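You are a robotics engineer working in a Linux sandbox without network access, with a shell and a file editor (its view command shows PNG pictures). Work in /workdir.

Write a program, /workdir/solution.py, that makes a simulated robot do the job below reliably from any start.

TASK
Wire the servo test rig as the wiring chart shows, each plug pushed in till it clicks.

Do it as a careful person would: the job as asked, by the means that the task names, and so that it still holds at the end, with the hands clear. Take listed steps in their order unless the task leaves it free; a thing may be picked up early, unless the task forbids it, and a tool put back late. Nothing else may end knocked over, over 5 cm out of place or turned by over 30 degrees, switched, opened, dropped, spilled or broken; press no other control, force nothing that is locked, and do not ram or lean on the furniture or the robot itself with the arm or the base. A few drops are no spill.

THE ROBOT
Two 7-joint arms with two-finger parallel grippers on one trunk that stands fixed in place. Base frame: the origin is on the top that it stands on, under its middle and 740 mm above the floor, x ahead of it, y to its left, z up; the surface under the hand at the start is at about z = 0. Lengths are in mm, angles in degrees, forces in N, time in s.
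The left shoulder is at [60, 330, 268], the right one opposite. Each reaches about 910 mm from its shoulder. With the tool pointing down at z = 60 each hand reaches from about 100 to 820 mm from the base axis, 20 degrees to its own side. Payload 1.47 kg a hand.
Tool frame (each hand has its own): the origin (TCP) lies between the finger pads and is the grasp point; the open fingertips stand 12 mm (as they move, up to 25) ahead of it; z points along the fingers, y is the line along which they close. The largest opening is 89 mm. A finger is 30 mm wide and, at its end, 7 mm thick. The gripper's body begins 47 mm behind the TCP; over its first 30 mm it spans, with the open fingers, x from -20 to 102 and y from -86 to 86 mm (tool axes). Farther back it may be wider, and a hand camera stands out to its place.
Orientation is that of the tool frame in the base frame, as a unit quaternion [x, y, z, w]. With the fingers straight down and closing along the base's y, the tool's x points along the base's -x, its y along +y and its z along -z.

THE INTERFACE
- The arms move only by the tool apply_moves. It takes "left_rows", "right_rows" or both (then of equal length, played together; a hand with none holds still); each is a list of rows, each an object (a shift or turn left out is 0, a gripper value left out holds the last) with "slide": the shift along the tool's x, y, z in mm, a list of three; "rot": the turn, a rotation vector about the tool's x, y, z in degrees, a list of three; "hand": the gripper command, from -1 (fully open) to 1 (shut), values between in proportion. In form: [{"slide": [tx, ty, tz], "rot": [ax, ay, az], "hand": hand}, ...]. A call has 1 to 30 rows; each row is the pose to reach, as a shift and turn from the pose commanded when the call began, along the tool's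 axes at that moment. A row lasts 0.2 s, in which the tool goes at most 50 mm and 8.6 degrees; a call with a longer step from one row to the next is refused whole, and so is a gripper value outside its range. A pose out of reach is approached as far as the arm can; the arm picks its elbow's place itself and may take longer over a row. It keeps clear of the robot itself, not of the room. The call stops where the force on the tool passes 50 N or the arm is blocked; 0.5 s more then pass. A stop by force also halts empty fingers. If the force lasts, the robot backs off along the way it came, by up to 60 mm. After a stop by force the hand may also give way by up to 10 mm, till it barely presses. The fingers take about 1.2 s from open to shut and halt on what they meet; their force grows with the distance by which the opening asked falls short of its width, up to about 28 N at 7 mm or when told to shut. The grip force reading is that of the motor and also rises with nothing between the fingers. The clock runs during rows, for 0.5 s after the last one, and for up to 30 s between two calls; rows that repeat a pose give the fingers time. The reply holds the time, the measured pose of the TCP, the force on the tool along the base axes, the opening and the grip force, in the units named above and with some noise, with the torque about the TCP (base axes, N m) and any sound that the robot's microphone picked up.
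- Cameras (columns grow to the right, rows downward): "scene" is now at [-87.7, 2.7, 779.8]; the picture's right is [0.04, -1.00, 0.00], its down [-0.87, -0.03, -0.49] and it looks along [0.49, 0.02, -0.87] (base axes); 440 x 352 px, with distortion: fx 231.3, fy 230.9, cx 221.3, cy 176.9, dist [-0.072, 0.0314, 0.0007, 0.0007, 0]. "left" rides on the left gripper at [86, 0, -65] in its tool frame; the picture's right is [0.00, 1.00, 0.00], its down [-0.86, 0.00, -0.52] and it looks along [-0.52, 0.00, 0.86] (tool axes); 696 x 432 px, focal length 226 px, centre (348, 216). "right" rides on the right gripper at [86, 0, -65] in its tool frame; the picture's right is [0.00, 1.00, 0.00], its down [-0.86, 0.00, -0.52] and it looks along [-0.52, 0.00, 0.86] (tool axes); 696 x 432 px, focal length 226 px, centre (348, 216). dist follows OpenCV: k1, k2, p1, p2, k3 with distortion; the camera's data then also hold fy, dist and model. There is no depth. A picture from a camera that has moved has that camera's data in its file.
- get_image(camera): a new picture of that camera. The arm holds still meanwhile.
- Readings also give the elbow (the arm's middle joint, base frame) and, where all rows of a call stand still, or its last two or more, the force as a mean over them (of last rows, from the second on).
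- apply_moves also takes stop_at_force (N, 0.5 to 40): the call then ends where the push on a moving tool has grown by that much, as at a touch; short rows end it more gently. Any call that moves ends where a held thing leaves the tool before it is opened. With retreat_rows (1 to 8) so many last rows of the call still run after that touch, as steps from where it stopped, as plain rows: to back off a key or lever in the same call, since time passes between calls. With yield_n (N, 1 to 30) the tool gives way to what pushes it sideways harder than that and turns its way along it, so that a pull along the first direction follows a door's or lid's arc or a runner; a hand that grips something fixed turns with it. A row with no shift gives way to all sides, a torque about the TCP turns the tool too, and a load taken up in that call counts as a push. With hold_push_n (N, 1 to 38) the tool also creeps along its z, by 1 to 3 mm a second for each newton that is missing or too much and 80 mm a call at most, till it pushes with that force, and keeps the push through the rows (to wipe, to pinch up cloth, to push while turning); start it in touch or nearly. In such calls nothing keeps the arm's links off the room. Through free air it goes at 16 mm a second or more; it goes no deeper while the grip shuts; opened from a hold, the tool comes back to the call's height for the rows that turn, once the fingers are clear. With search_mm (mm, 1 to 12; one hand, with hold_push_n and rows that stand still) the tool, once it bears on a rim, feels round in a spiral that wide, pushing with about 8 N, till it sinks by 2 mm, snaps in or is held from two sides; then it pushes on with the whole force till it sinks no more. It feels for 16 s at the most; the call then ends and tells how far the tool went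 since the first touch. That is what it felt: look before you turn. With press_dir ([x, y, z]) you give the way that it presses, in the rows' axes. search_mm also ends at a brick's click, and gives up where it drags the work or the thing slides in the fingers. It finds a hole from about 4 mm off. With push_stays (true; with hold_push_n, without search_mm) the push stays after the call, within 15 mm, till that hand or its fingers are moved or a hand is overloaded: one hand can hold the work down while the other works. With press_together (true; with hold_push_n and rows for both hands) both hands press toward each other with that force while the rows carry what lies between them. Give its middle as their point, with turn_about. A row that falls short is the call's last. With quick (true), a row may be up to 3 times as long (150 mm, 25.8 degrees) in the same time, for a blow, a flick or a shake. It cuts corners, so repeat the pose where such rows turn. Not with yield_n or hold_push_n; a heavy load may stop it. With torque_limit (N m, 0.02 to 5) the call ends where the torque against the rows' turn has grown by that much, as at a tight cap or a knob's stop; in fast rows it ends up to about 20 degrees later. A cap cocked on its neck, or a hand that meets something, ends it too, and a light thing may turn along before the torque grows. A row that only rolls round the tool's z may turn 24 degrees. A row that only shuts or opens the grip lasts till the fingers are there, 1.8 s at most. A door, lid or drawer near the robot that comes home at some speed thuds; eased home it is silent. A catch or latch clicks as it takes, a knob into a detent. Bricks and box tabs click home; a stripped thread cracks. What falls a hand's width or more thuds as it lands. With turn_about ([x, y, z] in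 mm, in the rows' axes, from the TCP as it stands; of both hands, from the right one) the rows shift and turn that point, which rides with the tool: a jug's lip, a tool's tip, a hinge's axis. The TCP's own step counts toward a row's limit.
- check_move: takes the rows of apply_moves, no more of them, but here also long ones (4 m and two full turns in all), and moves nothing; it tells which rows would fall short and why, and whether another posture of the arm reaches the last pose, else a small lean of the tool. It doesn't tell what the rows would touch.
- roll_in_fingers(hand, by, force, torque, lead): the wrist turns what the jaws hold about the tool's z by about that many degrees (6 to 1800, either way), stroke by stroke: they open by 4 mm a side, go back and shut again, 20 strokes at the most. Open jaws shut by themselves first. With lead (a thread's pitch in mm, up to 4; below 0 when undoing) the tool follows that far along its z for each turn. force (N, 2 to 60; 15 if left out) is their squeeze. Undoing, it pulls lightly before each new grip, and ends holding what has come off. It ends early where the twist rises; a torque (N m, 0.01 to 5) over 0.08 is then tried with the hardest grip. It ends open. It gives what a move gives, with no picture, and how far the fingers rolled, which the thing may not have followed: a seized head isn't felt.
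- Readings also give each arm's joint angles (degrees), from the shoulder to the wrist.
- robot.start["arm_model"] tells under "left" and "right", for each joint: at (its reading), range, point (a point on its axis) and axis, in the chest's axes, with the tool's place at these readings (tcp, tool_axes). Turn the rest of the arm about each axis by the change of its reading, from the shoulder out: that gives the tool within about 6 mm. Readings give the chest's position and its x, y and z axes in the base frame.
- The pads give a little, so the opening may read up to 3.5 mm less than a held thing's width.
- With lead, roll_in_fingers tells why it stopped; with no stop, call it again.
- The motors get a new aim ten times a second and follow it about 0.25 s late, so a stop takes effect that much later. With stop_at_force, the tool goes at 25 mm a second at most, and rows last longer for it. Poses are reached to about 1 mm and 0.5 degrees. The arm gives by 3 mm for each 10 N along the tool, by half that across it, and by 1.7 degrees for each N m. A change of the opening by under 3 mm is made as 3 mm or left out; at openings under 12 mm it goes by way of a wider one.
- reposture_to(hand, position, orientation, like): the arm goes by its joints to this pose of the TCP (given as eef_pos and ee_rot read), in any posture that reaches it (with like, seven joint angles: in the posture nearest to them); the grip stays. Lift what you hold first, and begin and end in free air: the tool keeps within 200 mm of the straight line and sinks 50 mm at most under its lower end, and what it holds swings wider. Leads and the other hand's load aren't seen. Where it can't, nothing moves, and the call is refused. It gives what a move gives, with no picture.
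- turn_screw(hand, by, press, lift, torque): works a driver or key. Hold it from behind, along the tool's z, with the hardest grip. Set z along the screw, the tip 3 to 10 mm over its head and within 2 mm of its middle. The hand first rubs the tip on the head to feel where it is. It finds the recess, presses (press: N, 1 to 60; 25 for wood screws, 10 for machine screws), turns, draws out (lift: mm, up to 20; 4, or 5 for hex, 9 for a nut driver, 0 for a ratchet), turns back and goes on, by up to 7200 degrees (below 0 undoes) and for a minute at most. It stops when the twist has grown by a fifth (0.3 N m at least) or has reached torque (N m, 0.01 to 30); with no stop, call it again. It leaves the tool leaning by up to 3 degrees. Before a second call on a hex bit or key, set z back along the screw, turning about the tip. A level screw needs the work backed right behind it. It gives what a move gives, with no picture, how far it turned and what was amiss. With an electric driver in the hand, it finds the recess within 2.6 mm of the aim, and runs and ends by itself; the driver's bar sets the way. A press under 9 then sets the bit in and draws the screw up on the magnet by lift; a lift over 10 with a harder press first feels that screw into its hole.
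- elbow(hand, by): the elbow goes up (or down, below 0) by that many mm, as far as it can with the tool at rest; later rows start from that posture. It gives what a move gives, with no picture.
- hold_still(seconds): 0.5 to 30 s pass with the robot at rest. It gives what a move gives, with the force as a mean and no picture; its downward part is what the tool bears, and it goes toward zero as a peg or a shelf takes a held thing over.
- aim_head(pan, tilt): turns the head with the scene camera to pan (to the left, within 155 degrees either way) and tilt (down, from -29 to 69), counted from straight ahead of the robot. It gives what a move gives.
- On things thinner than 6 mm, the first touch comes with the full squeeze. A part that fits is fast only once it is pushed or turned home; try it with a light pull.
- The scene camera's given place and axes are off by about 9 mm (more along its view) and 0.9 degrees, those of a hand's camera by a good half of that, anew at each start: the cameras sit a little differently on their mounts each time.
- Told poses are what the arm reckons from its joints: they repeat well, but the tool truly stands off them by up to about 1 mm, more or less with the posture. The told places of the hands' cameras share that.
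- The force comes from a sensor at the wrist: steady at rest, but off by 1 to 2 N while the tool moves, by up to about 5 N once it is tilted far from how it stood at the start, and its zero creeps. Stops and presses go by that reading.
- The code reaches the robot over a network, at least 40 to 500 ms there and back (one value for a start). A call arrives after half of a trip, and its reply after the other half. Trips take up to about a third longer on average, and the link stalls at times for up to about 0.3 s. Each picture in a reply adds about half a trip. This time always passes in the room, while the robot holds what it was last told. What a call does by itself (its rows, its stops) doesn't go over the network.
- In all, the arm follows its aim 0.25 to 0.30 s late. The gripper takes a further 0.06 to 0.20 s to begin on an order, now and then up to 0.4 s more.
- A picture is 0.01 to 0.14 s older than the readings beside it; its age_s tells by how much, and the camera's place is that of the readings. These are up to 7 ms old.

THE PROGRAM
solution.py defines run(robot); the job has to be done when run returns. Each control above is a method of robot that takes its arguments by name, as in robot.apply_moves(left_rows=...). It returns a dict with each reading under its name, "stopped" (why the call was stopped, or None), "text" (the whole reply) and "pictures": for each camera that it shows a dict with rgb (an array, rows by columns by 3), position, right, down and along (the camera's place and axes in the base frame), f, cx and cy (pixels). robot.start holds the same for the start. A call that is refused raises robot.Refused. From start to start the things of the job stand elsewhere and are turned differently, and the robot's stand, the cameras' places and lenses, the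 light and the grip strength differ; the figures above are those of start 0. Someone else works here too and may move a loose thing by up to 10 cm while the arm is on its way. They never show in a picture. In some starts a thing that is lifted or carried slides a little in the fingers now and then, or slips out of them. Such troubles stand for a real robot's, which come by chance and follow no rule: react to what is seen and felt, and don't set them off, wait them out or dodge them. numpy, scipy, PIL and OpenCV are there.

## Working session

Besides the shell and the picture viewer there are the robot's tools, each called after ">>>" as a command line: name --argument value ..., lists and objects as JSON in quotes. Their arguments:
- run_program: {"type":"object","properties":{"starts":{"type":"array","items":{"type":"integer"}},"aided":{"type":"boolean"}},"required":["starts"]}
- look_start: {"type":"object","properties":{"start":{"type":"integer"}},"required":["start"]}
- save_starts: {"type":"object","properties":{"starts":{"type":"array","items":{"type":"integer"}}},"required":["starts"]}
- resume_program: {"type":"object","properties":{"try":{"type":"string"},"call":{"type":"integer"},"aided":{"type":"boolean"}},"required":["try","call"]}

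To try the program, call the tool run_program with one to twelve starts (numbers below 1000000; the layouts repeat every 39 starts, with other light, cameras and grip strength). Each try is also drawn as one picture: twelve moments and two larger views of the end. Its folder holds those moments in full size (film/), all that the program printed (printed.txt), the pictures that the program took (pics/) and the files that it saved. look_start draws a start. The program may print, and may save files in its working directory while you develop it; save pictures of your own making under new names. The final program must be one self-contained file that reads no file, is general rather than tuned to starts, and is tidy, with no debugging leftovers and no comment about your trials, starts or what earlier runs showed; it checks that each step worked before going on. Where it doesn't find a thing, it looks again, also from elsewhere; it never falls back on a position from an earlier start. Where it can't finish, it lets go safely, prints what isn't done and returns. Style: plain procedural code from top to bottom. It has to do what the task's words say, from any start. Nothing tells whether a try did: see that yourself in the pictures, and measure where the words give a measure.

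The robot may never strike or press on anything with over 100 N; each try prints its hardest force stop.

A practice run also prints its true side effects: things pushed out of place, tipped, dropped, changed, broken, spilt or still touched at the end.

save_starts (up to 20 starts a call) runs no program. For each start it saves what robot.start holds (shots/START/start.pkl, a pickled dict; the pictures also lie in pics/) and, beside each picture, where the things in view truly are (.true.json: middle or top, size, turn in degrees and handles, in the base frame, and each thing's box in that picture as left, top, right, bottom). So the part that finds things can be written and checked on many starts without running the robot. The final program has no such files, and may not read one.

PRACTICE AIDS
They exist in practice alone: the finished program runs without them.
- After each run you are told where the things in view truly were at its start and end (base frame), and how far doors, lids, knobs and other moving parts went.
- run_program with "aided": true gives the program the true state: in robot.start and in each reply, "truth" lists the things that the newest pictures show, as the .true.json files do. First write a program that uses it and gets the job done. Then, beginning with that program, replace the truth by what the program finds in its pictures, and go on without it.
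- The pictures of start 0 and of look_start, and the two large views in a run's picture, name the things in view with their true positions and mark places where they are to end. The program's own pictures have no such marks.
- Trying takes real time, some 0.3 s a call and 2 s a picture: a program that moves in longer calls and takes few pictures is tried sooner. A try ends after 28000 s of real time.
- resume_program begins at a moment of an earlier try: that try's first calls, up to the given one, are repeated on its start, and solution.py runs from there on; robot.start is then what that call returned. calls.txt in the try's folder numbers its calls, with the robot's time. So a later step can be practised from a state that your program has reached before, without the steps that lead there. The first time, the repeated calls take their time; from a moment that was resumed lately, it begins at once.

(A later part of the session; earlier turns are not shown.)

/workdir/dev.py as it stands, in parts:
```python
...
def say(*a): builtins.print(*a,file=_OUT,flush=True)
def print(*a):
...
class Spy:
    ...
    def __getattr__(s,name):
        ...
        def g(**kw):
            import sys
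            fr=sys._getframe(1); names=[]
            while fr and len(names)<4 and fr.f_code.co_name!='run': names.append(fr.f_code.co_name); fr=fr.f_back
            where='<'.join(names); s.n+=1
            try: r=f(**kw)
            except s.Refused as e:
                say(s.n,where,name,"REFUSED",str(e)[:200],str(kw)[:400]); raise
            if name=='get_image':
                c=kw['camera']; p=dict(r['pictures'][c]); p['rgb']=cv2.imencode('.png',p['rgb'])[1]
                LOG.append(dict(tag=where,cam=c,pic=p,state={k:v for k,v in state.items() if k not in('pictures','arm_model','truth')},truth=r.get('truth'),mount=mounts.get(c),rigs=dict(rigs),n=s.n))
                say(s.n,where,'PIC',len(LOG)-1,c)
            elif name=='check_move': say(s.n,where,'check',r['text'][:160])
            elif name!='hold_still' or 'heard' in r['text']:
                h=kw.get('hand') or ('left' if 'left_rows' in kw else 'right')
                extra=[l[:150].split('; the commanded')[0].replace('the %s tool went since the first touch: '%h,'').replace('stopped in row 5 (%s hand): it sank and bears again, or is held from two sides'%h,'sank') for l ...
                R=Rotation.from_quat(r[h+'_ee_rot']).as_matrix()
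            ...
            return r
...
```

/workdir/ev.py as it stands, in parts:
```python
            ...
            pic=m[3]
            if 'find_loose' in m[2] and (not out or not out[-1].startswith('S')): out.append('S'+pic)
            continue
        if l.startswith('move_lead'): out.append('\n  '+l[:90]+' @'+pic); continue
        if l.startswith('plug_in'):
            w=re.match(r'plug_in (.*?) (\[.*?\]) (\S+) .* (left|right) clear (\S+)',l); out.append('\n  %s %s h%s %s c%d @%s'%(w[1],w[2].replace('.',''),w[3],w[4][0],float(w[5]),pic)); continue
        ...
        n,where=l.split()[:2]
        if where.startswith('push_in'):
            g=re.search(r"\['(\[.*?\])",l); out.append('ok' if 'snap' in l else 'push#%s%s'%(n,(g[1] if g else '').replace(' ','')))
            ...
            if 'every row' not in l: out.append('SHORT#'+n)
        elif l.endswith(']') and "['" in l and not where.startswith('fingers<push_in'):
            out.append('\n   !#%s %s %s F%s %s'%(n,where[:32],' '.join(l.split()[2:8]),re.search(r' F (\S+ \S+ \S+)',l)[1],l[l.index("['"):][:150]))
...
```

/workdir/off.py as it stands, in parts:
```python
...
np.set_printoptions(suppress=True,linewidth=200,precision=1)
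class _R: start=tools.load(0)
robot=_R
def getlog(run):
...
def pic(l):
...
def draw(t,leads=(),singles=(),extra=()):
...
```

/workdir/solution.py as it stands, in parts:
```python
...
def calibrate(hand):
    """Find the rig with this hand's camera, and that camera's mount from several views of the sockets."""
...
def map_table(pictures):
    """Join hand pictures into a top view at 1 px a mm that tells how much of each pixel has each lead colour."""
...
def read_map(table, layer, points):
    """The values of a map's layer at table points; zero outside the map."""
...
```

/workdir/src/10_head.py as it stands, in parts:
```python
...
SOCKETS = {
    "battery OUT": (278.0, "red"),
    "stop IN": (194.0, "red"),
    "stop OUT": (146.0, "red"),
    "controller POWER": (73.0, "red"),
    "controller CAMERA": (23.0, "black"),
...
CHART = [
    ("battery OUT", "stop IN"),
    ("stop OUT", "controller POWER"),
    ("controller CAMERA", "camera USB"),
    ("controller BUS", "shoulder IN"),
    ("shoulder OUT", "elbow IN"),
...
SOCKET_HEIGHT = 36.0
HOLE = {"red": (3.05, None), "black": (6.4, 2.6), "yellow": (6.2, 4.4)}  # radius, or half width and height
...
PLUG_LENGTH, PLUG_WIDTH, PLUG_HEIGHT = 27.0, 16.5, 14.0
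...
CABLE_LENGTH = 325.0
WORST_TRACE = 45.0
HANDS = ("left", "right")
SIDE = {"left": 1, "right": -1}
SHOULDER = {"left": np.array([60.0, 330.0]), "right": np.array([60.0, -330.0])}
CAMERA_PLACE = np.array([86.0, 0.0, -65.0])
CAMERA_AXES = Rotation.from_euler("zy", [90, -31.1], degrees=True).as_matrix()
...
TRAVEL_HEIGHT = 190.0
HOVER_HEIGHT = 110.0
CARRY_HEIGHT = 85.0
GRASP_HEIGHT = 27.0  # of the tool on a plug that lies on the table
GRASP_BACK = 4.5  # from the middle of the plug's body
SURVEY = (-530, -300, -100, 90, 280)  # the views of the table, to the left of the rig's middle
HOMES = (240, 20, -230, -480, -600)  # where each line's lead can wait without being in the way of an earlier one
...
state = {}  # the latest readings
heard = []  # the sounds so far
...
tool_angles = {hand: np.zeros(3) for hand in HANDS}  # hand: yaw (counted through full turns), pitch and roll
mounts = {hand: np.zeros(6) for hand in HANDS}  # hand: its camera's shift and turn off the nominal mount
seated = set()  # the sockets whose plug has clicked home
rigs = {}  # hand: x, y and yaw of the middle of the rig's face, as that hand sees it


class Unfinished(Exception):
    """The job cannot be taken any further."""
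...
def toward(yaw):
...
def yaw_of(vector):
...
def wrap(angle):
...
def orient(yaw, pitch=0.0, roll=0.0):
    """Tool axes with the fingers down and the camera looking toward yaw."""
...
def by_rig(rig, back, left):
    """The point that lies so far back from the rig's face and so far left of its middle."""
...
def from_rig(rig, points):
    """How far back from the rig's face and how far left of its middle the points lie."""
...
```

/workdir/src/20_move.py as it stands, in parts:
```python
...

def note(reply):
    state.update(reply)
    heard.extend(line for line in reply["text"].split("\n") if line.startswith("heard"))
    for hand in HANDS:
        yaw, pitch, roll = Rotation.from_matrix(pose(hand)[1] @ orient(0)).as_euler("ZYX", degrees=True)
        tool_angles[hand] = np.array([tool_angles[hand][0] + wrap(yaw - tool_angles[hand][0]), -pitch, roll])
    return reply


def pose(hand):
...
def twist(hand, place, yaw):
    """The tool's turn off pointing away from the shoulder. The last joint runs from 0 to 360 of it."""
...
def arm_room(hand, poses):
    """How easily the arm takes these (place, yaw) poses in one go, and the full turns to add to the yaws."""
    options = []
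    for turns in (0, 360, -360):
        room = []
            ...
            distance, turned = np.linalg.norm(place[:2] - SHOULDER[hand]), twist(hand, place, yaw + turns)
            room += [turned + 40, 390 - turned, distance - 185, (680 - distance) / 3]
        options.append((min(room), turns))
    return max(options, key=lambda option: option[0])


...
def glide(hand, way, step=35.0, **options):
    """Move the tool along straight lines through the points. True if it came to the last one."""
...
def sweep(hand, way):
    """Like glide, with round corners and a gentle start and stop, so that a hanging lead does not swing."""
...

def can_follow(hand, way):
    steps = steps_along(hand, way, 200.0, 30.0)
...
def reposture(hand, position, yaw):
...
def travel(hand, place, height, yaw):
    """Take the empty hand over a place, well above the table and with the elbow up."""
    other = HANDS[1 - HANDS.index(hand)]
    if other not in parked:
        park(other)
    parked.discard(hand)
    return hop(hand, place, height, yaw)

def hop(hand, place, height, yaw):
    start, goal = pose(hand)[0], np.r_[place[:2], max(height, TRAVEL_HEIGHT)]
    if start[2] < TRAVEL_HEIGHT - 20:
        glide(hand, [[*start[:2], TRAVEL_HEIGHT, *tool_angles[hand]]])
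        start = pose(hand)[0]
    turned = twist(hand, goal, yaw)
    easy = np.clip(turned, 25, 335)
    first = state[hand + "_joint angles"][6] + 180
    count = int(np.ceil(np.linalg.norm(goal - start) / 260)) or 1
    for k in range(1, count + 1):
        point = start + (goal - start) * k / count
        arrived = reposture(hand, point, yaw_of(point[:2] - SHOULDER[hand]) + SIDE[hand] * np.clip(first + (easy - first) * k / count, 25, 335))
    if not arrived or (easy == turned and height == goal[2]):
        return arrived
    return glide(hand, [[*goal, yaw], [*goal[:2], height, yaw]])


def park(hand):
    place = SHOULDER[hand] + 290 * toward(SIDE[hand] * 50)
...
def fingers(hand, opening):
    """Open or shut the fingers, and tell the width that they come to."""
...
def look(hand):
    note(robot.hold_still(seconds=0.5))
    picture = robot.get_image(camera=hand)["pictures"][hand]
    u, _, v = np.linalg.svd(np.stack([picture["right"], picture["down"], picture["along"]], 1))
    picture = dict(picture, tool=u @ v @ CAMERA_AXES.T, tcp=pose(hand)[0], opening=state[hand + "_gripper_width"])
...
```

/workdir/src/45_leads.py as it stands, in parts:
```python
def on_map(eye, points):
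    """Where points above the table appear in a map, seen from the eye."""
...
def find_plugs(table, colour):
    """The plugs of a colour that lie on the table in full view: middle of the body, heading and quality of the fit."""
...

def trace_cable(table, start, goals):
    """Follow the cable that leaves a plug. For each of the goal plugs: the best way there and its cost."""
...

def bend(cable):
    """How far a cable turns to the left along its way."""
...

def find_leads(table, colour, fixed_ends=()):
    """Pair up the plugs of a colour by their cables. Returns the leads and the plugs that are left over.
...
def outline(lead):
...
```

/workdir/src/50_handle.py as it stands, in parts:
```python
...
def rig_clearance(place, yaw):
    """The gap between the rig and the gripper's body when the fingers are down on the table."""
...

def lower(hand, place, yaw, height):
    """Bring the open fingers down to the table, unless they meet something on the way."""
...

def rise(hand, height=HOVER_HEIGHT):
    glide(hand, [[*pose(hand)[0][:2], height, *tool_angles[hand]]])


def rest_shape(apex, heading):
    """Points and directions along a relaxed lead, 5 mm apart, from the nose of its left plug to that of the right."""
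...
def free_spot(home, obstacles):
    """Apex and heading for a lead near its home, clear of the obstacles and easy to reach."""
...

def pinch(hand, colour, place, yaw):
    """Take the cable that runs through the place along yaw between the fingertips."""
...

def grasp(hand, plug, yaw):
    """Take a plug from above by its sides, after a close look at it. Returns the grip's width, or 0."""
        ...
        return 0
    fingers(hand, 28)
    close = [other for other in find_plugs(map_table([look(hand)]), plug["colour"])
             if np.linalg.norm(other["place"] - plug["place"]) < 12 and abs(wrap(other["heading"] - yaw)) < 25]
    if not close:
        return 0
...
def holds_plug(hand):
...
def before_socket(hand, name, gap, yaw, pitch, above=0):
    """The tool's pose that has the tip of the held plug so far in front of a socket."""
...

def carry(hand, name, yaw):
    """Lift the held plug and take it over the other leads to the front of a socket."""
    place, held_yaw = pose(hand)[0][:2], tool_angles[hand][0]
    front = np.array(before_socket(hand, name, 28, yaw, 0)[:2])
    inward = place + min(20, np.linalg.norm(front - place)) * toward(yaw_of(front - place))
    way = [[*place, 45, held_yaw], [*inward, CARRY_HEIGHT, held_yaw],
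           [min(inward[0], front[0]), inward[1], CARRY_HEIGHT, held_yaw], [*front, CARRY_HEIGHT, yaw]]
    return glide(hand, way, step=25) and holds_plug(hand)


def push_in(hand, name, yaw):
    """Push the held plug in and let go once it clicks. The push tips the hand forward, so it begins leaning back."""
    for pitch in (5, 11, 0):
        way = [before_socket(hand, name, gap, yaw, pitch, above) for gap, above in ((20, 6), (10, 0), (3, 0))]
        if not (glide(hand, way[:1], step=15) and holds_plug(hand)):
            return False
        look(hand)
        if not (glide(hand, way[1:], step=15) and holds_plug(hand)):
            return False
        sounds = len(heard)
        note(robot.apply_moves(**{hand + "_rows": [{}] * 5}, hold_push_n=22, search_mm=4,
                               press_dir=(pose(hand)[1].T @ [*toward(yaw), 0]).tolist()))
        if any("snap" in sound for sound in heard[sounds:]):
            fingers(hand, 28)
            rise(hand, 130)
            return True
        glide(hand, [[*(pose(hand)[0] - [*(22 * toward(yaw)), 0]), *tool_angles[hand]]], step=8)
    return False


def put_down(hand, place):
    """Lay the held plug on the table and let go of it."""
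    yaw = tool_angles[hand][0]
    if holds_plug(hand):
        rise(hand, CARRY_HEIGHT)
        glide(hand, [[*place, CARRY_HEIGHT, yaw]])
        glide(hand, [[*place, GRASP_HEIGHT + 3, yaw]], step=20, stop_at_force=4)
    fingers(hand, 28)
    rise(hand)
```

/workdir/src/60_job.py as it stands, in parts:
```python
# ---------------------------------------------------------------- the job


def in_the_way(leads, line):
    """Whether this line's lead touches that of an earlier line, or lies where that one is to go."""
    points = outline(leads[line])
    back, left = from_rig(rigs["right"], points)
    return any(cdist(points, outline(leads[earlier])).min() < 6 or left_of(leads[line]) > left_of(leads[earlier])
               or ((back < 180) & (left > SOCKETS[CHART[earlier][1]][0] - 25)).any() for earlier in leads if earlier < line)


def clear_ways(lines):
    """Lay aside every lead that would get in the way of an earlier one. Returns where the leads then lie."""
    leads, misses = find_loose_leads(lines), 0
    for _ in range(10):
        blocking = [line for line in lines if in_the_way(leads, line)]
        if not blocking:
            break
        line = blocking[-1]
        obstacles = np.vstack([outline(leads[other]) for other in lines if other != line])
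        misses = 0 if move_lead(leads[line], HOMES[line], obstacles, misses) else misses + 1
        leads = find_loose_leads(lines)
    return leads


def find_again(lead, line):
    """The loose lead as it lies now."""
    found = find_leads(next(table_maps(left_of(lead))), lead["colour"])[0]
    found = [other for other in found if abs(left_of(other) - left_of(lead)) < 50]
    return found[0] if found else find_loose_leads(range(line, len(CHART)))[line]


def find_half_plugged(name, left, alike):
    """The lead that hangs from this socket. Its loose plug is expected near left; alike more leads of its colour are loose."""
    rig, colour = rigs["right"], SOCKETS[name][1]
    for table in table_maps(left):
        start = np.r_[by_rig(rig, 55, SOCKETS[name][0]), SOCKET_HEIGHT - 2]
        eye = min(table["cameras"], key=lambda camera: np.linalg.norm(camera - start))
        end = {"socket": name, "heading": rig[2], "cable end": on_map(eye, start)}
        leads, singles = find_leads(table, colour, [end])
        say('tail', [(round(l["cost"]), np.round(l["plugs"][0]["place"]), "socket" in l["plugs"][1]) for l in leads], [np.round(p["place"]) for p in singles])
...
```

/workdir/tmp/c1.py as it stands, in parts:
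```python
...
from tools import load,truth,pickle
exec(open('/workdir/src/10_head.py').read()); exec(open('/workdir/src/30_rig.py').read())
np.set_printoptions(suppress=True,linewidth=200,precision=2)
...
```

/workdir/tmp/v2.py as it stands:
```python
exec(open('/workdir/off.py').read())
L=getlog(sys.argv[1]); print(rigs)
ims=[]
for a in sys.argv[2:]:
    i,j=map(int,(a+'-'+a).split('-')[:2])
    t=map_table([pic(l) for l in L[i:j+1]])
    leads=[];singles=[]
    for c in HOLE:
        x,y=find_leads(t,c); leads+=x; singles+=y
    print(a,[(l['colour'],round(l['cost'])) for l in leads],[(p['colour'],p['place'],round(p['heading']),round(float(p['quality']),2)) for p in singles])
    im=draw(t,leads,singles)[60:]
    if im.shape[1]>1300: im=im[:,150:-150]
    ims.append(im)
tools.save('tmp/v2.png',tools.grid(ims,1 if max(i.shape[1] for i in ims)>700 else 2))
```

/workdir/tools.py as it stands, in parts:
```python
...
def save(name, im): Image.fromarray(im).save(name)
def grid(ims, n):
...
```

```bash
cd /workdir && cp -r src tmp/src_022 && python3 - <<'E'
def edit(p,pairs):
    s=open(p).read()
    for a,b in pairs:
        assert a in s,(p,a); s=s.replace(a,b)
    open(p,'w').write(s)
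def between(p,a,b,new):
    s=open(p).read(); i=s.index(a); j=s.index(b,i) if b else len(s); open(p,'w').write(s[:i]+new+s[j:])

edit('src/10_head.py',[
("GRASP_HEIGHT = 27.0  # of the tool on a plug that lies on the table\n","PINCH_HEIGHT = 25.5  # of the tool with the fingertips just over the table\nGRASP_HEIGHT = 30.0  # of the tool on a plug, with room for a cable under the fingertips\n"),
("seated = set()  # the sockets whose plug has clicked home\n","seated = set()  # the sockets whose plug has clicked home\nmissed = []  # the places where a cable could not be pinched\n"),
('SIDE = {"left": 1, "right": -1}\n','SIDE = {"left": 1, "right": -1}\nOTHER = {"left": "right", "right": "left"}\n'),
])
edit('src/20_move.py',[
("            room += [turned + 40, 390 - turned, distance - 185, (680 - distance) / 3]\n",
"""            room += [turned + 40, 390 - turned, distance - 185, (680 - distance) / 3,
                     np.linalg.norm(place[:2] - SHOULDER[OTHER[hand]]) - 180,
                     np.linalg.norm(place[:2] - 105 * toward(yaw) - SHOULDER[OTHER[hand]]) - 160]
"""),
("""    other = HANDS[1 - HANDS.index(hand)]
    if other not in parked:
        park(other)
""","""    if OTHER[hand] not in parked:
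        park(OTHER[hand])
"""),
("""    picture = robot.get_image(camera=hand)["pictures"][hand]
""","""    picture = listen(robot.get_image(camera=hand))["pictures"][hand]
"""),
("""def note(reply):
    state.update(reply)
    heard.extend(line for line in reply["text"].split("\\n") if line.startswith("heard"))
""","""def listen(reply):
    heard.extend(line for line in reply["text"].split("\\n") if line.startswith("heard"))
    return reply


def note(reply):
    state.update(listen(reply))
"""),
])
between('src/20_move.py','def hop(','def park(','''def hop(hand, place, height, yaw):
    """Swing the arm round its shoulder to over a place, then set the tool's turn and height."""
    if pose(hand)[0][2] < TRAVEL_HEIGHT - 20:
        rise(hand, TRAVEL_HEIGHT)
    start, goal = pose(hand)[0], np.r_[place[:2], max(height, TRAVEL_HEIGHT)]
    turned = twist(hand, goal, yaw)
    first, last = ([np.linalg.norm(point[:2] - SHOULDER[hand]), yaw_of(point[:2] - SHOULDER[hand]), point[2], np.clip(angle, 25, 335)]
                   for point, angle in ((start, state[hand + "_joint angles"][6] + 180), (goal, turned)))
    for distance, bearing, level, angle in np.linspace(first, last, 2 + int(np.linalg.norm(goal - start) / 300))[1:]:
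        arrived = reposture(hand, np.r_[SHOULDER[hand] + distance * toward(bearing), level], bearing + SIDE[hand] * angle)
    if not arrived or (last[3] == turned and height == goal[2]):
        return arrived
    return glide(hand, [[*goal, yaw], [*goal[:2], height, yaw]])


''')
edit('src/20_move.py',[("def can_follow(",'''def rise(hand, height=HOVER_HEIGHT):
    glide(hand, [[*pose(hand)[0][:2], height, *tool_angles[hand]]])


def can_follow(''')])

between('src/45_leads.py','def trace_cable(','def bend(','''def cable_ways(table, colour, point, direction, length):
    """Follow a cable in steps of 5 mm. Yields the length so far and the likely ways with their last directions and costs."""
    others = np.max([table[other] for other in HOLE if other != colour], axis=0)
    own = np.clip(cv2.GaussianBlur(table[colour], (0, 0), 1.5) / 0.7, 0, 1)
    likeness = np.maximum(own, 0.55 * np.maximum(others, ~table["seen"]))
    turns = np.array([-24, -16, -10, -5, 0, 5, 10, 16, 24])
    ways, angles, costs = point[None, None], np.array([float(direction)]), np.zeros(1)
    for covered in np.arange(5, length + 1, 5):
        parents = np.repeat(np.arange(len(angles)), len(turns))
        angles, costs = (angles[:, None] + turns).ravel(), (costs[:, None] + (turns / 32) ** 2).ravel()
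        moves = 5 * toward(angles).T
        tips = ways[parents, -1] + moves
        costs += 2 - read_map(table, likeness, tips) - read_map(table, likeness, tips - moves / 2)
        order = np.argsort(costs)
        cells = np.column_stack([tips[order] // 2, angles[order] // 10])
        keep = order[np.sort(np.unique(cells, axis=0, return_index=True)[1])[:500]]
        ways, angles, costs = np.concatenate([ways[parents[keep]], tips[keep, None]], 1), angles[keep], costs[keep]
        yield covered, ways, angles, costs


def follow_cable(table, colour, point, direction, length):
    """The likeliest way of this length."""
    *_, (_, ways, _, _) = cable_ways(table, colour, point, direction, length)
    return ways[0]


def trace_cable(table, start, goals):
    """Follow the cable that leaves a plug. For each of the goal plugs: the best way there and its cost."""
    best = [(np.inf, None)] * len(goals)
    for length, ways, angles, costs in cable_ways(table, start["colour"], start["cable end"], start["heading"] + 180, CABLE_LENGTH + 65):
        for k, goal in enumerate(goals):
            slack = 30 if "socket" in goal else 12
            totals = (costs + (np.linalg.norm(ways[:, -1] - goal["cable end"], axis=1) / 5) ** 2
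                      + (wrap(angles - goal["heading"]) / 30) ** 2 + ((length - CABLE_LENGTH) / slack) ** 2)
            if totals.min() < best[k][0]:
                best[k] = (totals.min(), ways[totals.argmin()])
    return best


''')
between('src/45_leads.py','def find_leads(',None,'''def make_lead(colour, plugs, cable):
    """A lead, with points all along its cable and round its loose plugs for an outline."""
    edges = [plug["place"] + along * toward(plug["heading"]) + across * toward(plug["heading"] + 90)
             for plug in plugs if "place" in plug for along in range(-15, 30, 5) for across in (-6, 6)]
    return {"colour": colour, "plugs": plugs, "cable": cable, "outline": np.vstack([cable, *edges])}


def find_leads(table, colour, fixed_ends=()):
    """Pair up the plugs of a colour by their cables.

    A loose lead runs from its left plug to its right one, a half plugged one from its loose plug on.
    """
    loose = find_plugs(table, colour)
    ends = loose + list(fixed_ends)
    links = {}
    for i, plug in enumerate(loose[:len(ends) - 1]):
        for j, (cost, way) in enumerate(trace_cable(table, plug, ends[i + 1:]), i + 1):
            if cost < WORST_TRACE:
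                links[i, j] = (cost, way)
    choices = [[]] + [[a] for a in links] + [[a, b] for a in links for b in links if a < b and len(set(a + b)) == 4]
    leads = []
    for i, j in min(choices, key=lambda pairs: sum(links[pair][0] - WORST_TRACE for pair in pairs)):
        order = -1 if j < len(loose) and bend(links[i, j][1][14:-14]) < 0 else 1
        leads.append(make_lead(colour, [ends[i], ends[j]][::order], links[i, j][1][::order]))
        leads[-1]["cost"] = links[i, j][0]  # DEV
    return leads


def socket_end(table, name):
    """The end of a lead that sits in this socket."""
    start = np.r_[by_rig(rigs["right"], 55, SOCKETS[name][0]), SOCKET_HEIGHT - 2]
    eye = min(table["cameras"], key=lambda camera: np.linalg.norm(camera - start))
    return {"colour": SOCKETS[name][1], "socket": name, "heading": rigs["right"][2], "cable end": on_map(eye, start)}


def plugged_cables(table, colour):
    """The ways of the cables of a colour that have both their ends plugged in."""
    return [trace_cable(table, socket_end(table, first), [socket_end(table, second)])[0][1]
            for first, second in CHART if SOCKETS[first][1] == colour and {first, second} <= seated]


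def find_stray(table, colour, known):
    """A lead whose plugs cannot be made out: the middle of the largest cable that is not at the known points."""
    rest = (table[colour] > 0.35).astype(np.uint8)
    for row, column in (point - table["corner"] for points in known for point in points):
        cv2.circle(rest, (int(column), int(row)), 8, 0, -1)
    labels = cv2.connectedComponents(cv2.dilate(rest, np.ones((15, 15))))[1]
    part = (labels == np.bincount(labels.ravel(), rest.ravel()).argmax()).astype(np.uint8)
    rest &= part
    if rest.sum() < 500:
        return None
    reached, ahead = cv2.erode(rest, np.ones((7, 7))), rest
    for _ in range(130):
        reached = cv2.dilate(reached, np.ones((3, 3))) & part
        if (rest > reached).any():
            ahead = rest > reached
    points, ahead = np.argwhere(rest) + table["corner"], np.argwhere(ahead) + table["corner"]
    near = points[np.linalg.norm(points - ahead[cdist(ahead, [ahead.mean(0)]).argmin()], axis=1) < 7]
    middle = near.mean(0)
    along = yaw_of(np.linalg.svd(near - middle)[2][0])
    back, forth = (follow_cable(table, colour, middle, direction, 90) for direction in (along + 180, along))
    return dict(make_lead(colour, [], np.vstack([back[:0:-1], forth])), outline=points[::10])


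def left_of(lead):
    return from_rig(rigs["right"], lead["outline"].mean(0))[1]


def hand_for(left):
    return "left" if by_rig(rigs["right"], 0, left)[1] > 0 else "right"


def view(left, back=205):
    """A picture of the table at this place along the rig."""
    hand = hand_for(left)
    place = by_rig(rigs[hand], back, left)
    away = place - SHOULDER[hand]
    place[0] += max(0, np.sqrt(max(0, 215 ** 2 - away[1] ** 2)) - away[0])
    travel(hand, place, TRAVEL_HEIGHT, SIDE[hand] * max(0, 10 - twist(hand, place, 0)))
    fingers(hand, 89)
    return look(hand)


def survey(shift):
    stations = SURVEY[::-1] if "right" in parked else SURVEY
    return map_table([view(station + shift) for station in stations])


def find_loose_leads(lines):
    """The leads for these lines of the chart, none of them plugged yet. Of two alike the left one comes first."""
    colours = [SOCKETS[CHART[line][0]][1] for line in lines]
    for shift in (0, 60, -50, 30):
        table = survey(shift)
        found = {colour: find_leads(table, colour) for colour in set(colours)}
        say('survey', {c: [round(l["cost"]) for l in found[c]] for c in found})
        for colour, leads in found.items():
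            while shift and len(leads) < colours.count(colour):
                stray = find_stray(table, colour, [lead["outline"] for lead in leads] + plugged_cables(table, colour))
                if stray is None:
                    break
                leads.append(stray)
            leads.sort(key=left_of)
        if all(len(found[colour]) >= colours.count(colour) for colour in found):
            return {line: found[colour].pop() for line, colour in zip(lines, colours)}
    raise Unfinished("the loose leads cannot all be made out")


def find_half_plugged(name, left):
    """The lead that hangs from this socket, its loose end expected near left. It has no plugs if that end is unclear."""
    colour = SOCKETS[name][1]
    for station in (left, SOCKETS[name][0], None):
        table = survey(60) if station is None else map_table([view(station)])
        end = socket_end(table, name)
        for lead in find_leads(table, colour, [end]):
            if lead["plugs"][1] is end:
                say('tail', round(lead["cost"]))
                return lead
    return make_lead(colour, [], follow_cable(table, colour, end["cable end"], end["heading"] + 180, CABLE_LENGTH - 10)[::-1])


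def plug_gaps(names):
    """For neighbouring sockets: how far each one's plug stands out of its seat, or None where there is no plug."""
    left = np.mean([SOCKETS[name][0] for name in names])
    picture = view(left, back=10)
    table, rig, backs, gaps = map_table([picture]), rigs[hand_for(left)], np.arange(20, 50, 0.5), {}
    for name in names:
        points = [[[*by_rig(rig, back, SOCKETS[name][0] + across), SOCKET_HEIGHT] for across in (-6, 6)] for back in backs]
        body = read_map(table, table[SOCKETS[name][1]], on_map(picture["position"], np.reshape(points, (-1, 3))))
        body = body.reshape(-1, 2).min(1) > 0.5
        gaps[name] = backs[body.argmin()] - PLUG_LENGTH if body[:8].all() and not body.all() else None
    say('gaps', gaps)
    return gaps


''')

between('src/50_handle.py','def lower(','def rest_shape(','''def finger_clearance(place, yaw, obstacles):
    """The gap between the obstacles and the fingers when they come down round a cable."""
    offsets = obstacles - place
    return np.maximum(abs(offsets @ toward(yaw)) - 17, abs(offsets @ toward(yaw + 90)) - 16).min()


def lower(hand, place, yaw, height):
    """Bring the open fingers down to this height, unless they meet something on the way."""
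    if glide(hand, [[*place, height + 50, yaw]]):
        glide(hand, [[*place, height, yaw]], step=20, stop_at_force=6)
    return np.linalg.norm(pose(hand)[0][:2] - place) < 4 and pose(hand)[0][2] < height + 1.8


''')
between('src/50_handle.py','def pinch(','def grasp(','''def pinch_at(hand, colour, place, yaw):
    """Take the cable that runs through the place along yaw between the fingertips, after a close look at it."""
    fingers(hand, 14)
    table = map_table([look(hand)])
    offsets = np.arange(-8, 8.1, 0.5)
    patch = place + offsets[:, None, None] * toward(yaw + 90) + np.arange(-6, 7, 2)[:, None] * toward(yaw)
    profile = np.convolve(read_map(table, table[colour], patch).mean(1), np.ones(5) / 5, "same")
    if profile.max() < 0.4:
        return False
    if lower(hand, place + offsets[profile.argmax()] * toward(yaw + 90), yaw, PINCH_HEIGHT) and 0.6 < fingers(hand, 0) < 4.8:
        return True
    let_go(hand, 14)
    return False


def pinch(lead, goals, obstacles):
    """Pinch a lead's cable at the best of several points, to take that point to its goal.

    goals gives for points of the cable their goal, the cable's direction there and a cost.
    Returns the hand, the point's index and the tool's yaw at the goal, or None.
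    """
    cable, options = lead["cable"], []
    for index, (goal, direction, cost) in goals.items():
        place, along = cable[index], yaw_of(cable[index + 2] - cable[index - 2])
        others = np.vstack([obstacles, cable[:max(0, index - 8)], cable[index + 9:], *make_lead("", lead["plugs"], cable[:0])["outline"]])
        cost += 25 * sum(np.linalg.norm(place - miss) < 15 for miss in missed) - 3 * np.clip(finger_clearance(place, along, others), -10, 6)
        for hand in HANDS:
            for yaw in (along, wrap(along + 180)):
                last = yaw + wrap(direction - along)
                room, turns = arm_room(hand, [(place, yaw), (goal, last)])
                score = min(room, 15) + 3 * min(room, 0) + 4 * min(rig_clearance(place, yaw) - 5, 0) - cost
                options.append((score, hand, index, place, yaw + turns, last + turns))
    for score, hand, index, place, yaw, last in sorted(options, key=lambda option: -option[0])[:8]:
        say('pinch', lead["colour"], round(score), hand, index - len(cable) // 2, np.round(place), round(yaw), np.round(goals[index][0]), round(last))
        if rig_clearance(place, yaw) > 0 and travel(hand, place, HOVER_HEIGHT, yaw) and can_follow(hand, [[*place, PINCH_HEIGHT, yaw]]):
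            if pinch_at(hand, lead["colour"], place, yaw):
                return hand, index, last
            break
    missed.append(place)
    return None


def let_go(hand, opening):
    fingers(hand, opening)
    rise(hand, max(HOVER_HEIGHT, pose(hand)[0][2] + 70))


def move_lead(lead, home, obstacles):
    """Lift a loose lead by its cable, as near the middle as can be, and lay it out again near its home."""
    apex, heading = free_spot(home, obstacles)
    cable = lead["cable"]
    middle = len(cable) // 2
    goals = {middle + off: (apex - 1.5 * off * toward(heading + 90), heading + 2.5 * off - 90, 0.8 * abs(off)) for off in range(-16, 17, 2)}
    held = pinch(lead, goals, obstacles)
    if held is None:
        return
    hand, index, last = held
    place, yaw = pose(hand)[0][:2], tool_angles[hand][0]
    goal, outward = goals[index][0], toward(goals[index][1] + 90)
    onward = toward(yaw_of((cable[0] + cable[-1]) / 2 - place))
    hang = 190 + 5 * abs(index - middle)
    up = [[*(place + ahead * onward), height, yaw] for ahead, height in ((0, 60), (20, 120), (60, 190), (70, hang + 90))]
    down = [[*(goal + ahead * outward), height, last]
            for ahead, height in ((hang + 25, hang + 90), (hang + 15, hang + 42), (hang - 75, hang), (0, PINCH_HEIGHT + 3.5))]
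    lane = rigs[hand][0] - 140
    across = [[lane, *up[-1][1:]], [lane, *down[0][1:]], down[0]]
    if not all(sweep(hand, way) and state[hand + "_gripper_width"] > 0.6 for way in (up, across, down[1:])):
        put_down(hand, np.array([lane, pose(hand)[0][1]]))
    let_go(hand, 20)


def draw_end(lead, fixed, name):
    """Draw the loose end of a lead that sits in the socket fixed to a clear place in front of the socket name."""
    rig, cable = rigs["right"], lead["cable"]
    side = np.sign(SOCKETS[name][0] - SOCKETS[fixed][0])
    points, directions = rest_shape(by_rig(rig, 240, SOCKETS[name][0] - 30 * side), rig[2])
    points, directions = (points[9:], directions[9:]) if side > 0 else (points[:-9][::-1], directions[:-9][::-1] + 180)
    anchor, goals = by_rig(rig, 40, SOCKETS[fixed][0]), {}
    for index in range(5, len(cable) - 22, 2):
        reach = points[index] - anchor
        reach *= min(1, 0.75 * (CABLE_LENGTH - 5 * index) / np.linalg.norm(reach))
        goals[index] = (anchor + reach, directions[index], index)
    held = pinch(lead, goals, anchor[None])
    if held is not None:
        hand, index, last = held
        rise(hand, 70)
        sweep(hand, [[*goals[index][0], 70, last], [*goals[index][0], PINCH_HEIGHT + 6, last]])
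        let_go(hand, 20)


''')
edit('src/50_handle.py',[
("""    fingers(hand, 28)
    rise(hand)
    return 0
""","""    let_go(hand, 28)
    return 0
"""),
])
between('src/50_handle.py','def carry(',None,'''def carry(hand, name, yaw):
    """Lift the held plug and take it over the other leads to the front of a socket.

    Where the last joint would be near its end, turning too far and back leans the elbow and frees that joint.
    """
    place, held_yaw = pose(hand)[0][:2], tool_angles[hand][0]
    front = np.array(before_socket(hand, name, 28, yaw, 0)[:2])
    inward = place + min(20, np.linalg.norm(front - place)) * toward(yaw_of(front - place))
    turned = twist(hand, front, yaw)
    extra = SIDE[hand] * np.clip(turned - np.clip(turned, 25, 335), -20, 20)
    way = [[*place, 45, held_yaw], [*inward, CARRY_HEIGHT, held_yaw], [min(inward[0], front[0]), inward[1], CARRY_HEIGHT, held_yaw],
           [*front, CARRY_HEIGHT, yaw + extra], [*front, CARRY_HEIGHT, yaw]]
    return glide(hand, way, step=25) and holds_plug(hand)


def press(hand, yaw):
    """Push the held plug toward the rig, feeling for the hole. True if it clicks."""
    sounds = len(heard)
    note(robot.apply_moves(**{hand + "_rows": [{}] * 5}, hold_push_n=22, search_mm=4,
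                           press_dir=(pose(hand)[1].T @ [*toward(yaw), 0]).tolist()))
    return any("snap" in sound for sound in heard[sounds:])


def push_in(hand, name, yaw):
    """Push the held plug in till it clicks. The push tips the hand forward, so it begins leaning back."""
    for pitch in (5, 1, 10):
        way = [before_socket(hand, name, gap, yaw, pitch, above) for gap, above in ((20, 6), (10, 0), (4, 0))]
        if not (glide(hand, way[:1], step=15) and holds_plug(hand)):  # DEV
            return False  # DEV
        look(hand)  # DEV
        if not (glide(hand, way, step=15) and holds_plug(hand)):
            return False
        if press(hand, yaw):
            return True
        glide(hand, [[*(pose(hand)[0] - [*(22 * toward(yaw)), 0]), *tool_angles[hand]]], step=8)
    return False


def put_down(hand, place):
    """Set what the fingers still hold down on the table."""
    yaw = tool_angles[hand][0]
    if state[hand + "_gripper_width"] > 0.6:
        rise(hand, max(CARRY_HEIGHT, pose(hand)[0][2]))
        glide(hand, [[*place, pose(hand)[0][2], yaw]])
        glide(hand, [[*place, GRASP_HEIGHT + 3, yaw]], step=20, stop_at_force=4)


def roll_over(hand, place):
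    """Tip a plug that was taken lying on its side onto a broad face."""
    yaw = tool_angles[hand][0]
    rise(hand, CARRY_HEIGHT)
    tipped = np.r_[place, 27] - orient(yaw, 0, 60) @ [0, 0, GRASP_HEIGHT - PLUG_WIDTH / 2]
    if glide(hand, [[*place, CARRY_HEIGHT, yaw], [*tipped[:2], CARRY_HEIGHT, yaw, 0, 60]]):
        glide(hand, [[*tipped, yaw, 0, 60]], step=20, stop_at_force=4)
    let_go(hand, 30)
    glide(hand, [[*pose(hand)[0], yaw]])


''')
open('src/60_job.py','w').write('''# ---------------------------------------------------------------- the job


def in_the_way(leads, line):
    """Whether this line's lead is in disorder, touches that of an earlier line or lies where such a one goes."""
    lead = leads[line]
    back, left = from_rig(rigs["right"], lead["outline"])
    return (not lead["plugs"]
            or any(((back < 180) & (left > SOCKETS[second][0] - 25)).any() for _, second in CHART[:line])
            or any(cdist(lead["outline"], other["outline"]).min() < 6 or left_of(lead) > left_of(other)
                   for earlier, other in leads.items() if earlier < line))


def lay_out(leads, line):
    others = [lead["outline"] for other, lead in leads.items() if other != line]
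    loops = [by_rig(rigs["right"], back, SOCKETS[name][0]) for name in seated for back in range(40, 190, 10)]
    move_lead(leads[line], HOMES[line], np.vstack([*others, *loops, *SHOULDER.values()]))


def clear_ways(lines):
    """Lay aside every lead that would get in the way of an earlier one. Returns where the leads then lie."""
    leads, moves = find_loose_leads(lines), dict.fromkeys(lines, 0)
    while blocking := [line for line in lines if moves[line] < 4 and in_the_way(leads, line)]:
        lay_out(leads, blocking[-1])
        moves[blocking[-1]] += 1
        leads = find_loose_leads(lines)
    return leads


def plug_in(plug, heading, name):
    """Take a plug from the table and plug it in, turning it from heading to the socket's direction.

    False if the plug lies where no hand can take it.
    """
    front, place = by_rig(rigs["right"], 50, SOCKETS[name][0]), plug["place"] - GRASP_BACK * toward(heading)
    options = {hand: arm_room(hand, [(place, heading), (front, 0)]) for hand in HANDS}
    hand = max(HANDS, key=lambda hand: min(options[hand][0], 30) - np.linalg.norm(front - SHOULDER[hand]) / 100)
    room, turns = options[hand]
    say('plug_in', name, np.round(plug["place"]), round(heading), round(room), hand, 'clear', rig_clearance(place, heading))
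    if room < 0 or rig_clearance(place, heading) < 3:
        return False
    width, yaw, aside = grasp(hand, plug, heading + turns), rigs[hand][2] + turns, by_rig(rigs[hand], 100, SOCKETS[name][0])
    if not width:
        return True
    if width < (PLUG_WIDTH + PLUG_HEIGHT) / 2 and plug["colour"] != "red":
        roll_over(hand, aside)
    elif carry(hand, name, yaw) and push_in(hand, name, yaw):
        seated.add(name)
        let_go(hand, 28)
    else:
        put_down(hand, aside)
        let_go(hand, 28)
    return True


def press_again(name, gap):
    """Take a plug where it sits in its socket and push it home."""
    hand = hand_for(SOCKETS[name][0])
    place = by_rig(rigs[hand], gap + PLUG_LENGTH / 2 + GRASP_BACK, SOCKETS[name][0])
    yaw = rigs[hand][2] + arm_room(hand, [(place, 0)])[1]
    if travel(hand, place, TRAVEL_HEIGHT, yaw):
        fingers(hand, 28)
        if lower(hand, place, yaw, GRASP_HEIGHT + SOCKET_HEIGHT - PLUG_HEIGHT / 2) and fingers(hand, 0) > 12:
            if press(hand, yaw) or gap < 2:
                seated.add(name)
        let_go(hand, 28)


def check_line(line):
    """Look at a line's sockets, push home what is not quite in and forget what has come out."""
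    for name, gap in plug_gaps(CHART[line]).items():
        if gap is None or gap > 4:
            seated.discard(name)
        if gap is not None and name not in seated:
            press_again(name, gap)


def first_end(line, tries):
    """Plug in that end of the loose lead which pulls the other after it. Returns where the other will then be."""
    names, leads = CHART[line], clear_ways(range(line, len(CHART)))
    lead, middle = leads[line], (SOCKETS[names[0]][0] + SOCKETS[names[1]][0]) / 2
    first = int(left_of(lead) > middle)
    if not lead["plugs"] or tries % 4 == 3 or not plug_in(lead["plugs"][first], lead["plugs"][first]["heading"], names[first]):
        lay_out(leads, line)
    return middle + np.clip(left_of(lead) - middle, -120, 120)


def second_end(line, tries, left):
    """Plug in the loose end of the half plugged lead, which is expected near left."""
    fixed, name = CHART[line] if CHART[line][0] in seated else CHART[line][::-1]
    lead = find_half_plugged(fixed, left)
    outward = 45 * np.sign(SOCKETS[name][0] - SOCKETS[fixed][0])
    if not lead["plugs"] or tries % 4 == 3 or not plug_in(lead["plugs"][0], outward + wrap(lead["plugs"][0]["heading"] - outward), name):
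        draw_end(lead, fixed, name)


def wire(line):
    """Plug both ends of a line's lead in."""
    names, tries = set(CHART[line]), [0, 0]
    left = np.mean([SOCKETS[name][0] for name in names])
    while (done := len(names & seated)) < 2:
        if tries[done] == 12:
            raise Unfinished("no plug goes into " + " or ".join(sorted(names - seated)))
        if done:
            second_end(line, tries[done], left)
        else:
            left = first_end(line, tries[done])
        tries[done] += 1
        if len(names & seated) != 1 or done:
            check_line(line)


def run(given):
    global robot
    robot = given
    note(robot.start)
    try:
        for hand in HANDS:
            calibrate(hand)
        for _ in range(3):
            for line in range(len(CHART)):
                wire(line)
            for line in reversed(range(len(CHART))):
                check_line(line)
            if len(seated) == len(SOCKETS):
                break
    except (Unfinished, robot.Refused) as reason:
        print("Stopped:", reason)
        for hand in HANDS:
            fingers(hand, 28)
    for hand in HANDS:
        park(hand)
    missing = [name for name in SOCKETS if name not in seated]
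    print("Not plugged: " + ", ".join(missing) if missing else "All ten plugs have clicked home.")
''')
s=open('ev.py').read()
s=s.replace("if l.startswith('move_lead'): out.append('\\n  '+l[:90]+' @'+pic); continue","if l.startswith('pinch'): out.append('\\n  '+re.sub(r' +',' ',l[:90].replace('.',''))+' @'+pic); continue\n        if l.startswith('survey'):\n            c=[int(x) for x in re.findall(r'\\d+',l)]; out.append('(%d,%d)'%(len(c),max(c+[0]))); continue\n        if l.startswith('gaps'):\n            g=[x.split(':')[1].strip(' }()') for x in l.split(',')]\n            if any(x=='None' or abs(float(x))>2.5 for x in g): out.append('gaps'+','.join(g)+'@'+pic)\n            continue")
s=s.replace("""            c=re.findall(r'\\((\\d+), \\(\\[[^\\]]*\\]\\), True',l)
            if not c or int(c[0])>30: out.append('TAIL?'+pic+l[4:110])""","""            if int(l.split()[1])>33: out.append('tail'+l.split()[1])""")
s=s.replace("if where.startswith('push_in'):","if 'its limit' in l: out.append('LIMIT#'+n)\n        if 'heard' in l and 'snap' not in l: out.append('HEARD#'+n+re.search(r'heard:[^\\']*',l)[0])\n        if where.startswith('press<'):").replace("fingers<push_in","fingers<let_go")
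s=s.replace("if 'find_loose' in m[2] and (not out or not out[-1].startswith('S')): out.append('S'+pic)","if 'survey' in m[2] and (not out or not out[-1].startswith('S')): out.append('S'+pic)")
open('ev.py','w').write(s)
s=open('dev.py').read()
s=s.replace("names.append(fr.f_code.co_name); fr=fr.f_back","names+=[fr.f_code.co_name]*(fr.f_code.co_name[0]!='<'); fr=fr.f_back")
open('dev.py','w').write(s)
s=open('off.py').read()
s=s.replace("class _R:","say=lambda *a:None\nclass _R:")
open('off.py','w').write(s)
open('tmp/v2.py','w').write('''exec(open('/workdir/off.py').read())
ims=[]
for a in sys.argv[1:]:
    r,a=a.split(':'); L=getlog(r)
    i,j=map(int,(a+'-'+a).split('-')[:2]) if a[0]!='S' else (int(a[1:]),int(a[1:])+4)
    t=map_table([pic(l) for l in L[i:j+1]])
    leads=[];singles=[]
    for c in HOLE:
        x=find_leads(t,c); leads+=x; singles+=[p for p in find_plugs(t,c) if not any(np.allclose(p['place'],q['place']) for l in x for q in l['plugs'])]
    print(r,a,[(l['colour'],round(l['cost'])) for l in leads],[(p['colour'],p['place'],round(p['heading']),round(float(p['quality']),2)) for p in singles])
    im=draw(t,leads,singles)[70:-40]
    if im.shape[1]>1300: im=im[:,150:-110]
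    im=np.ascontiguousarray(im); cv2.putText(im,r+':'+a,(5,20),0,0.6,(0,0,255),2); ims.append(im)
tools.save('tmp/v2.png',tools.grid(ims,1 if max(i.shape[1] for i in ims)>700 else 2))
''')
E
./mk.sh && python3 -m pyflakes solution.py 2>/dev/null | head; python3 - <<'E'
exec(open('/workdir/off.py').read())
L=getlog('022_start9'); t=map_table([pic(l) for l in L[62:67]])
ls=[l for c in HOLE for l in find_leads(t,c)]; print([(l['colour'],l['cost']) for l in ls])
s=find_stray(t,'red',[l['outline'] for l in ls if l['colour']=='red']); print(s['cable'][18])
tools.save('tmp/v.png',draw(t,ls+[s],extra=[s['cable'][18]])[70:-40,150:-110])
E
```

```text
[('red', np.float64(4.198410408257616)), ('black', np.float64(2.170425364317787)), ('yellow', np.float64(3.288828771179918)), ('yellow', np.float64(2.0160770193918807))]
[266.9 165.1]
```

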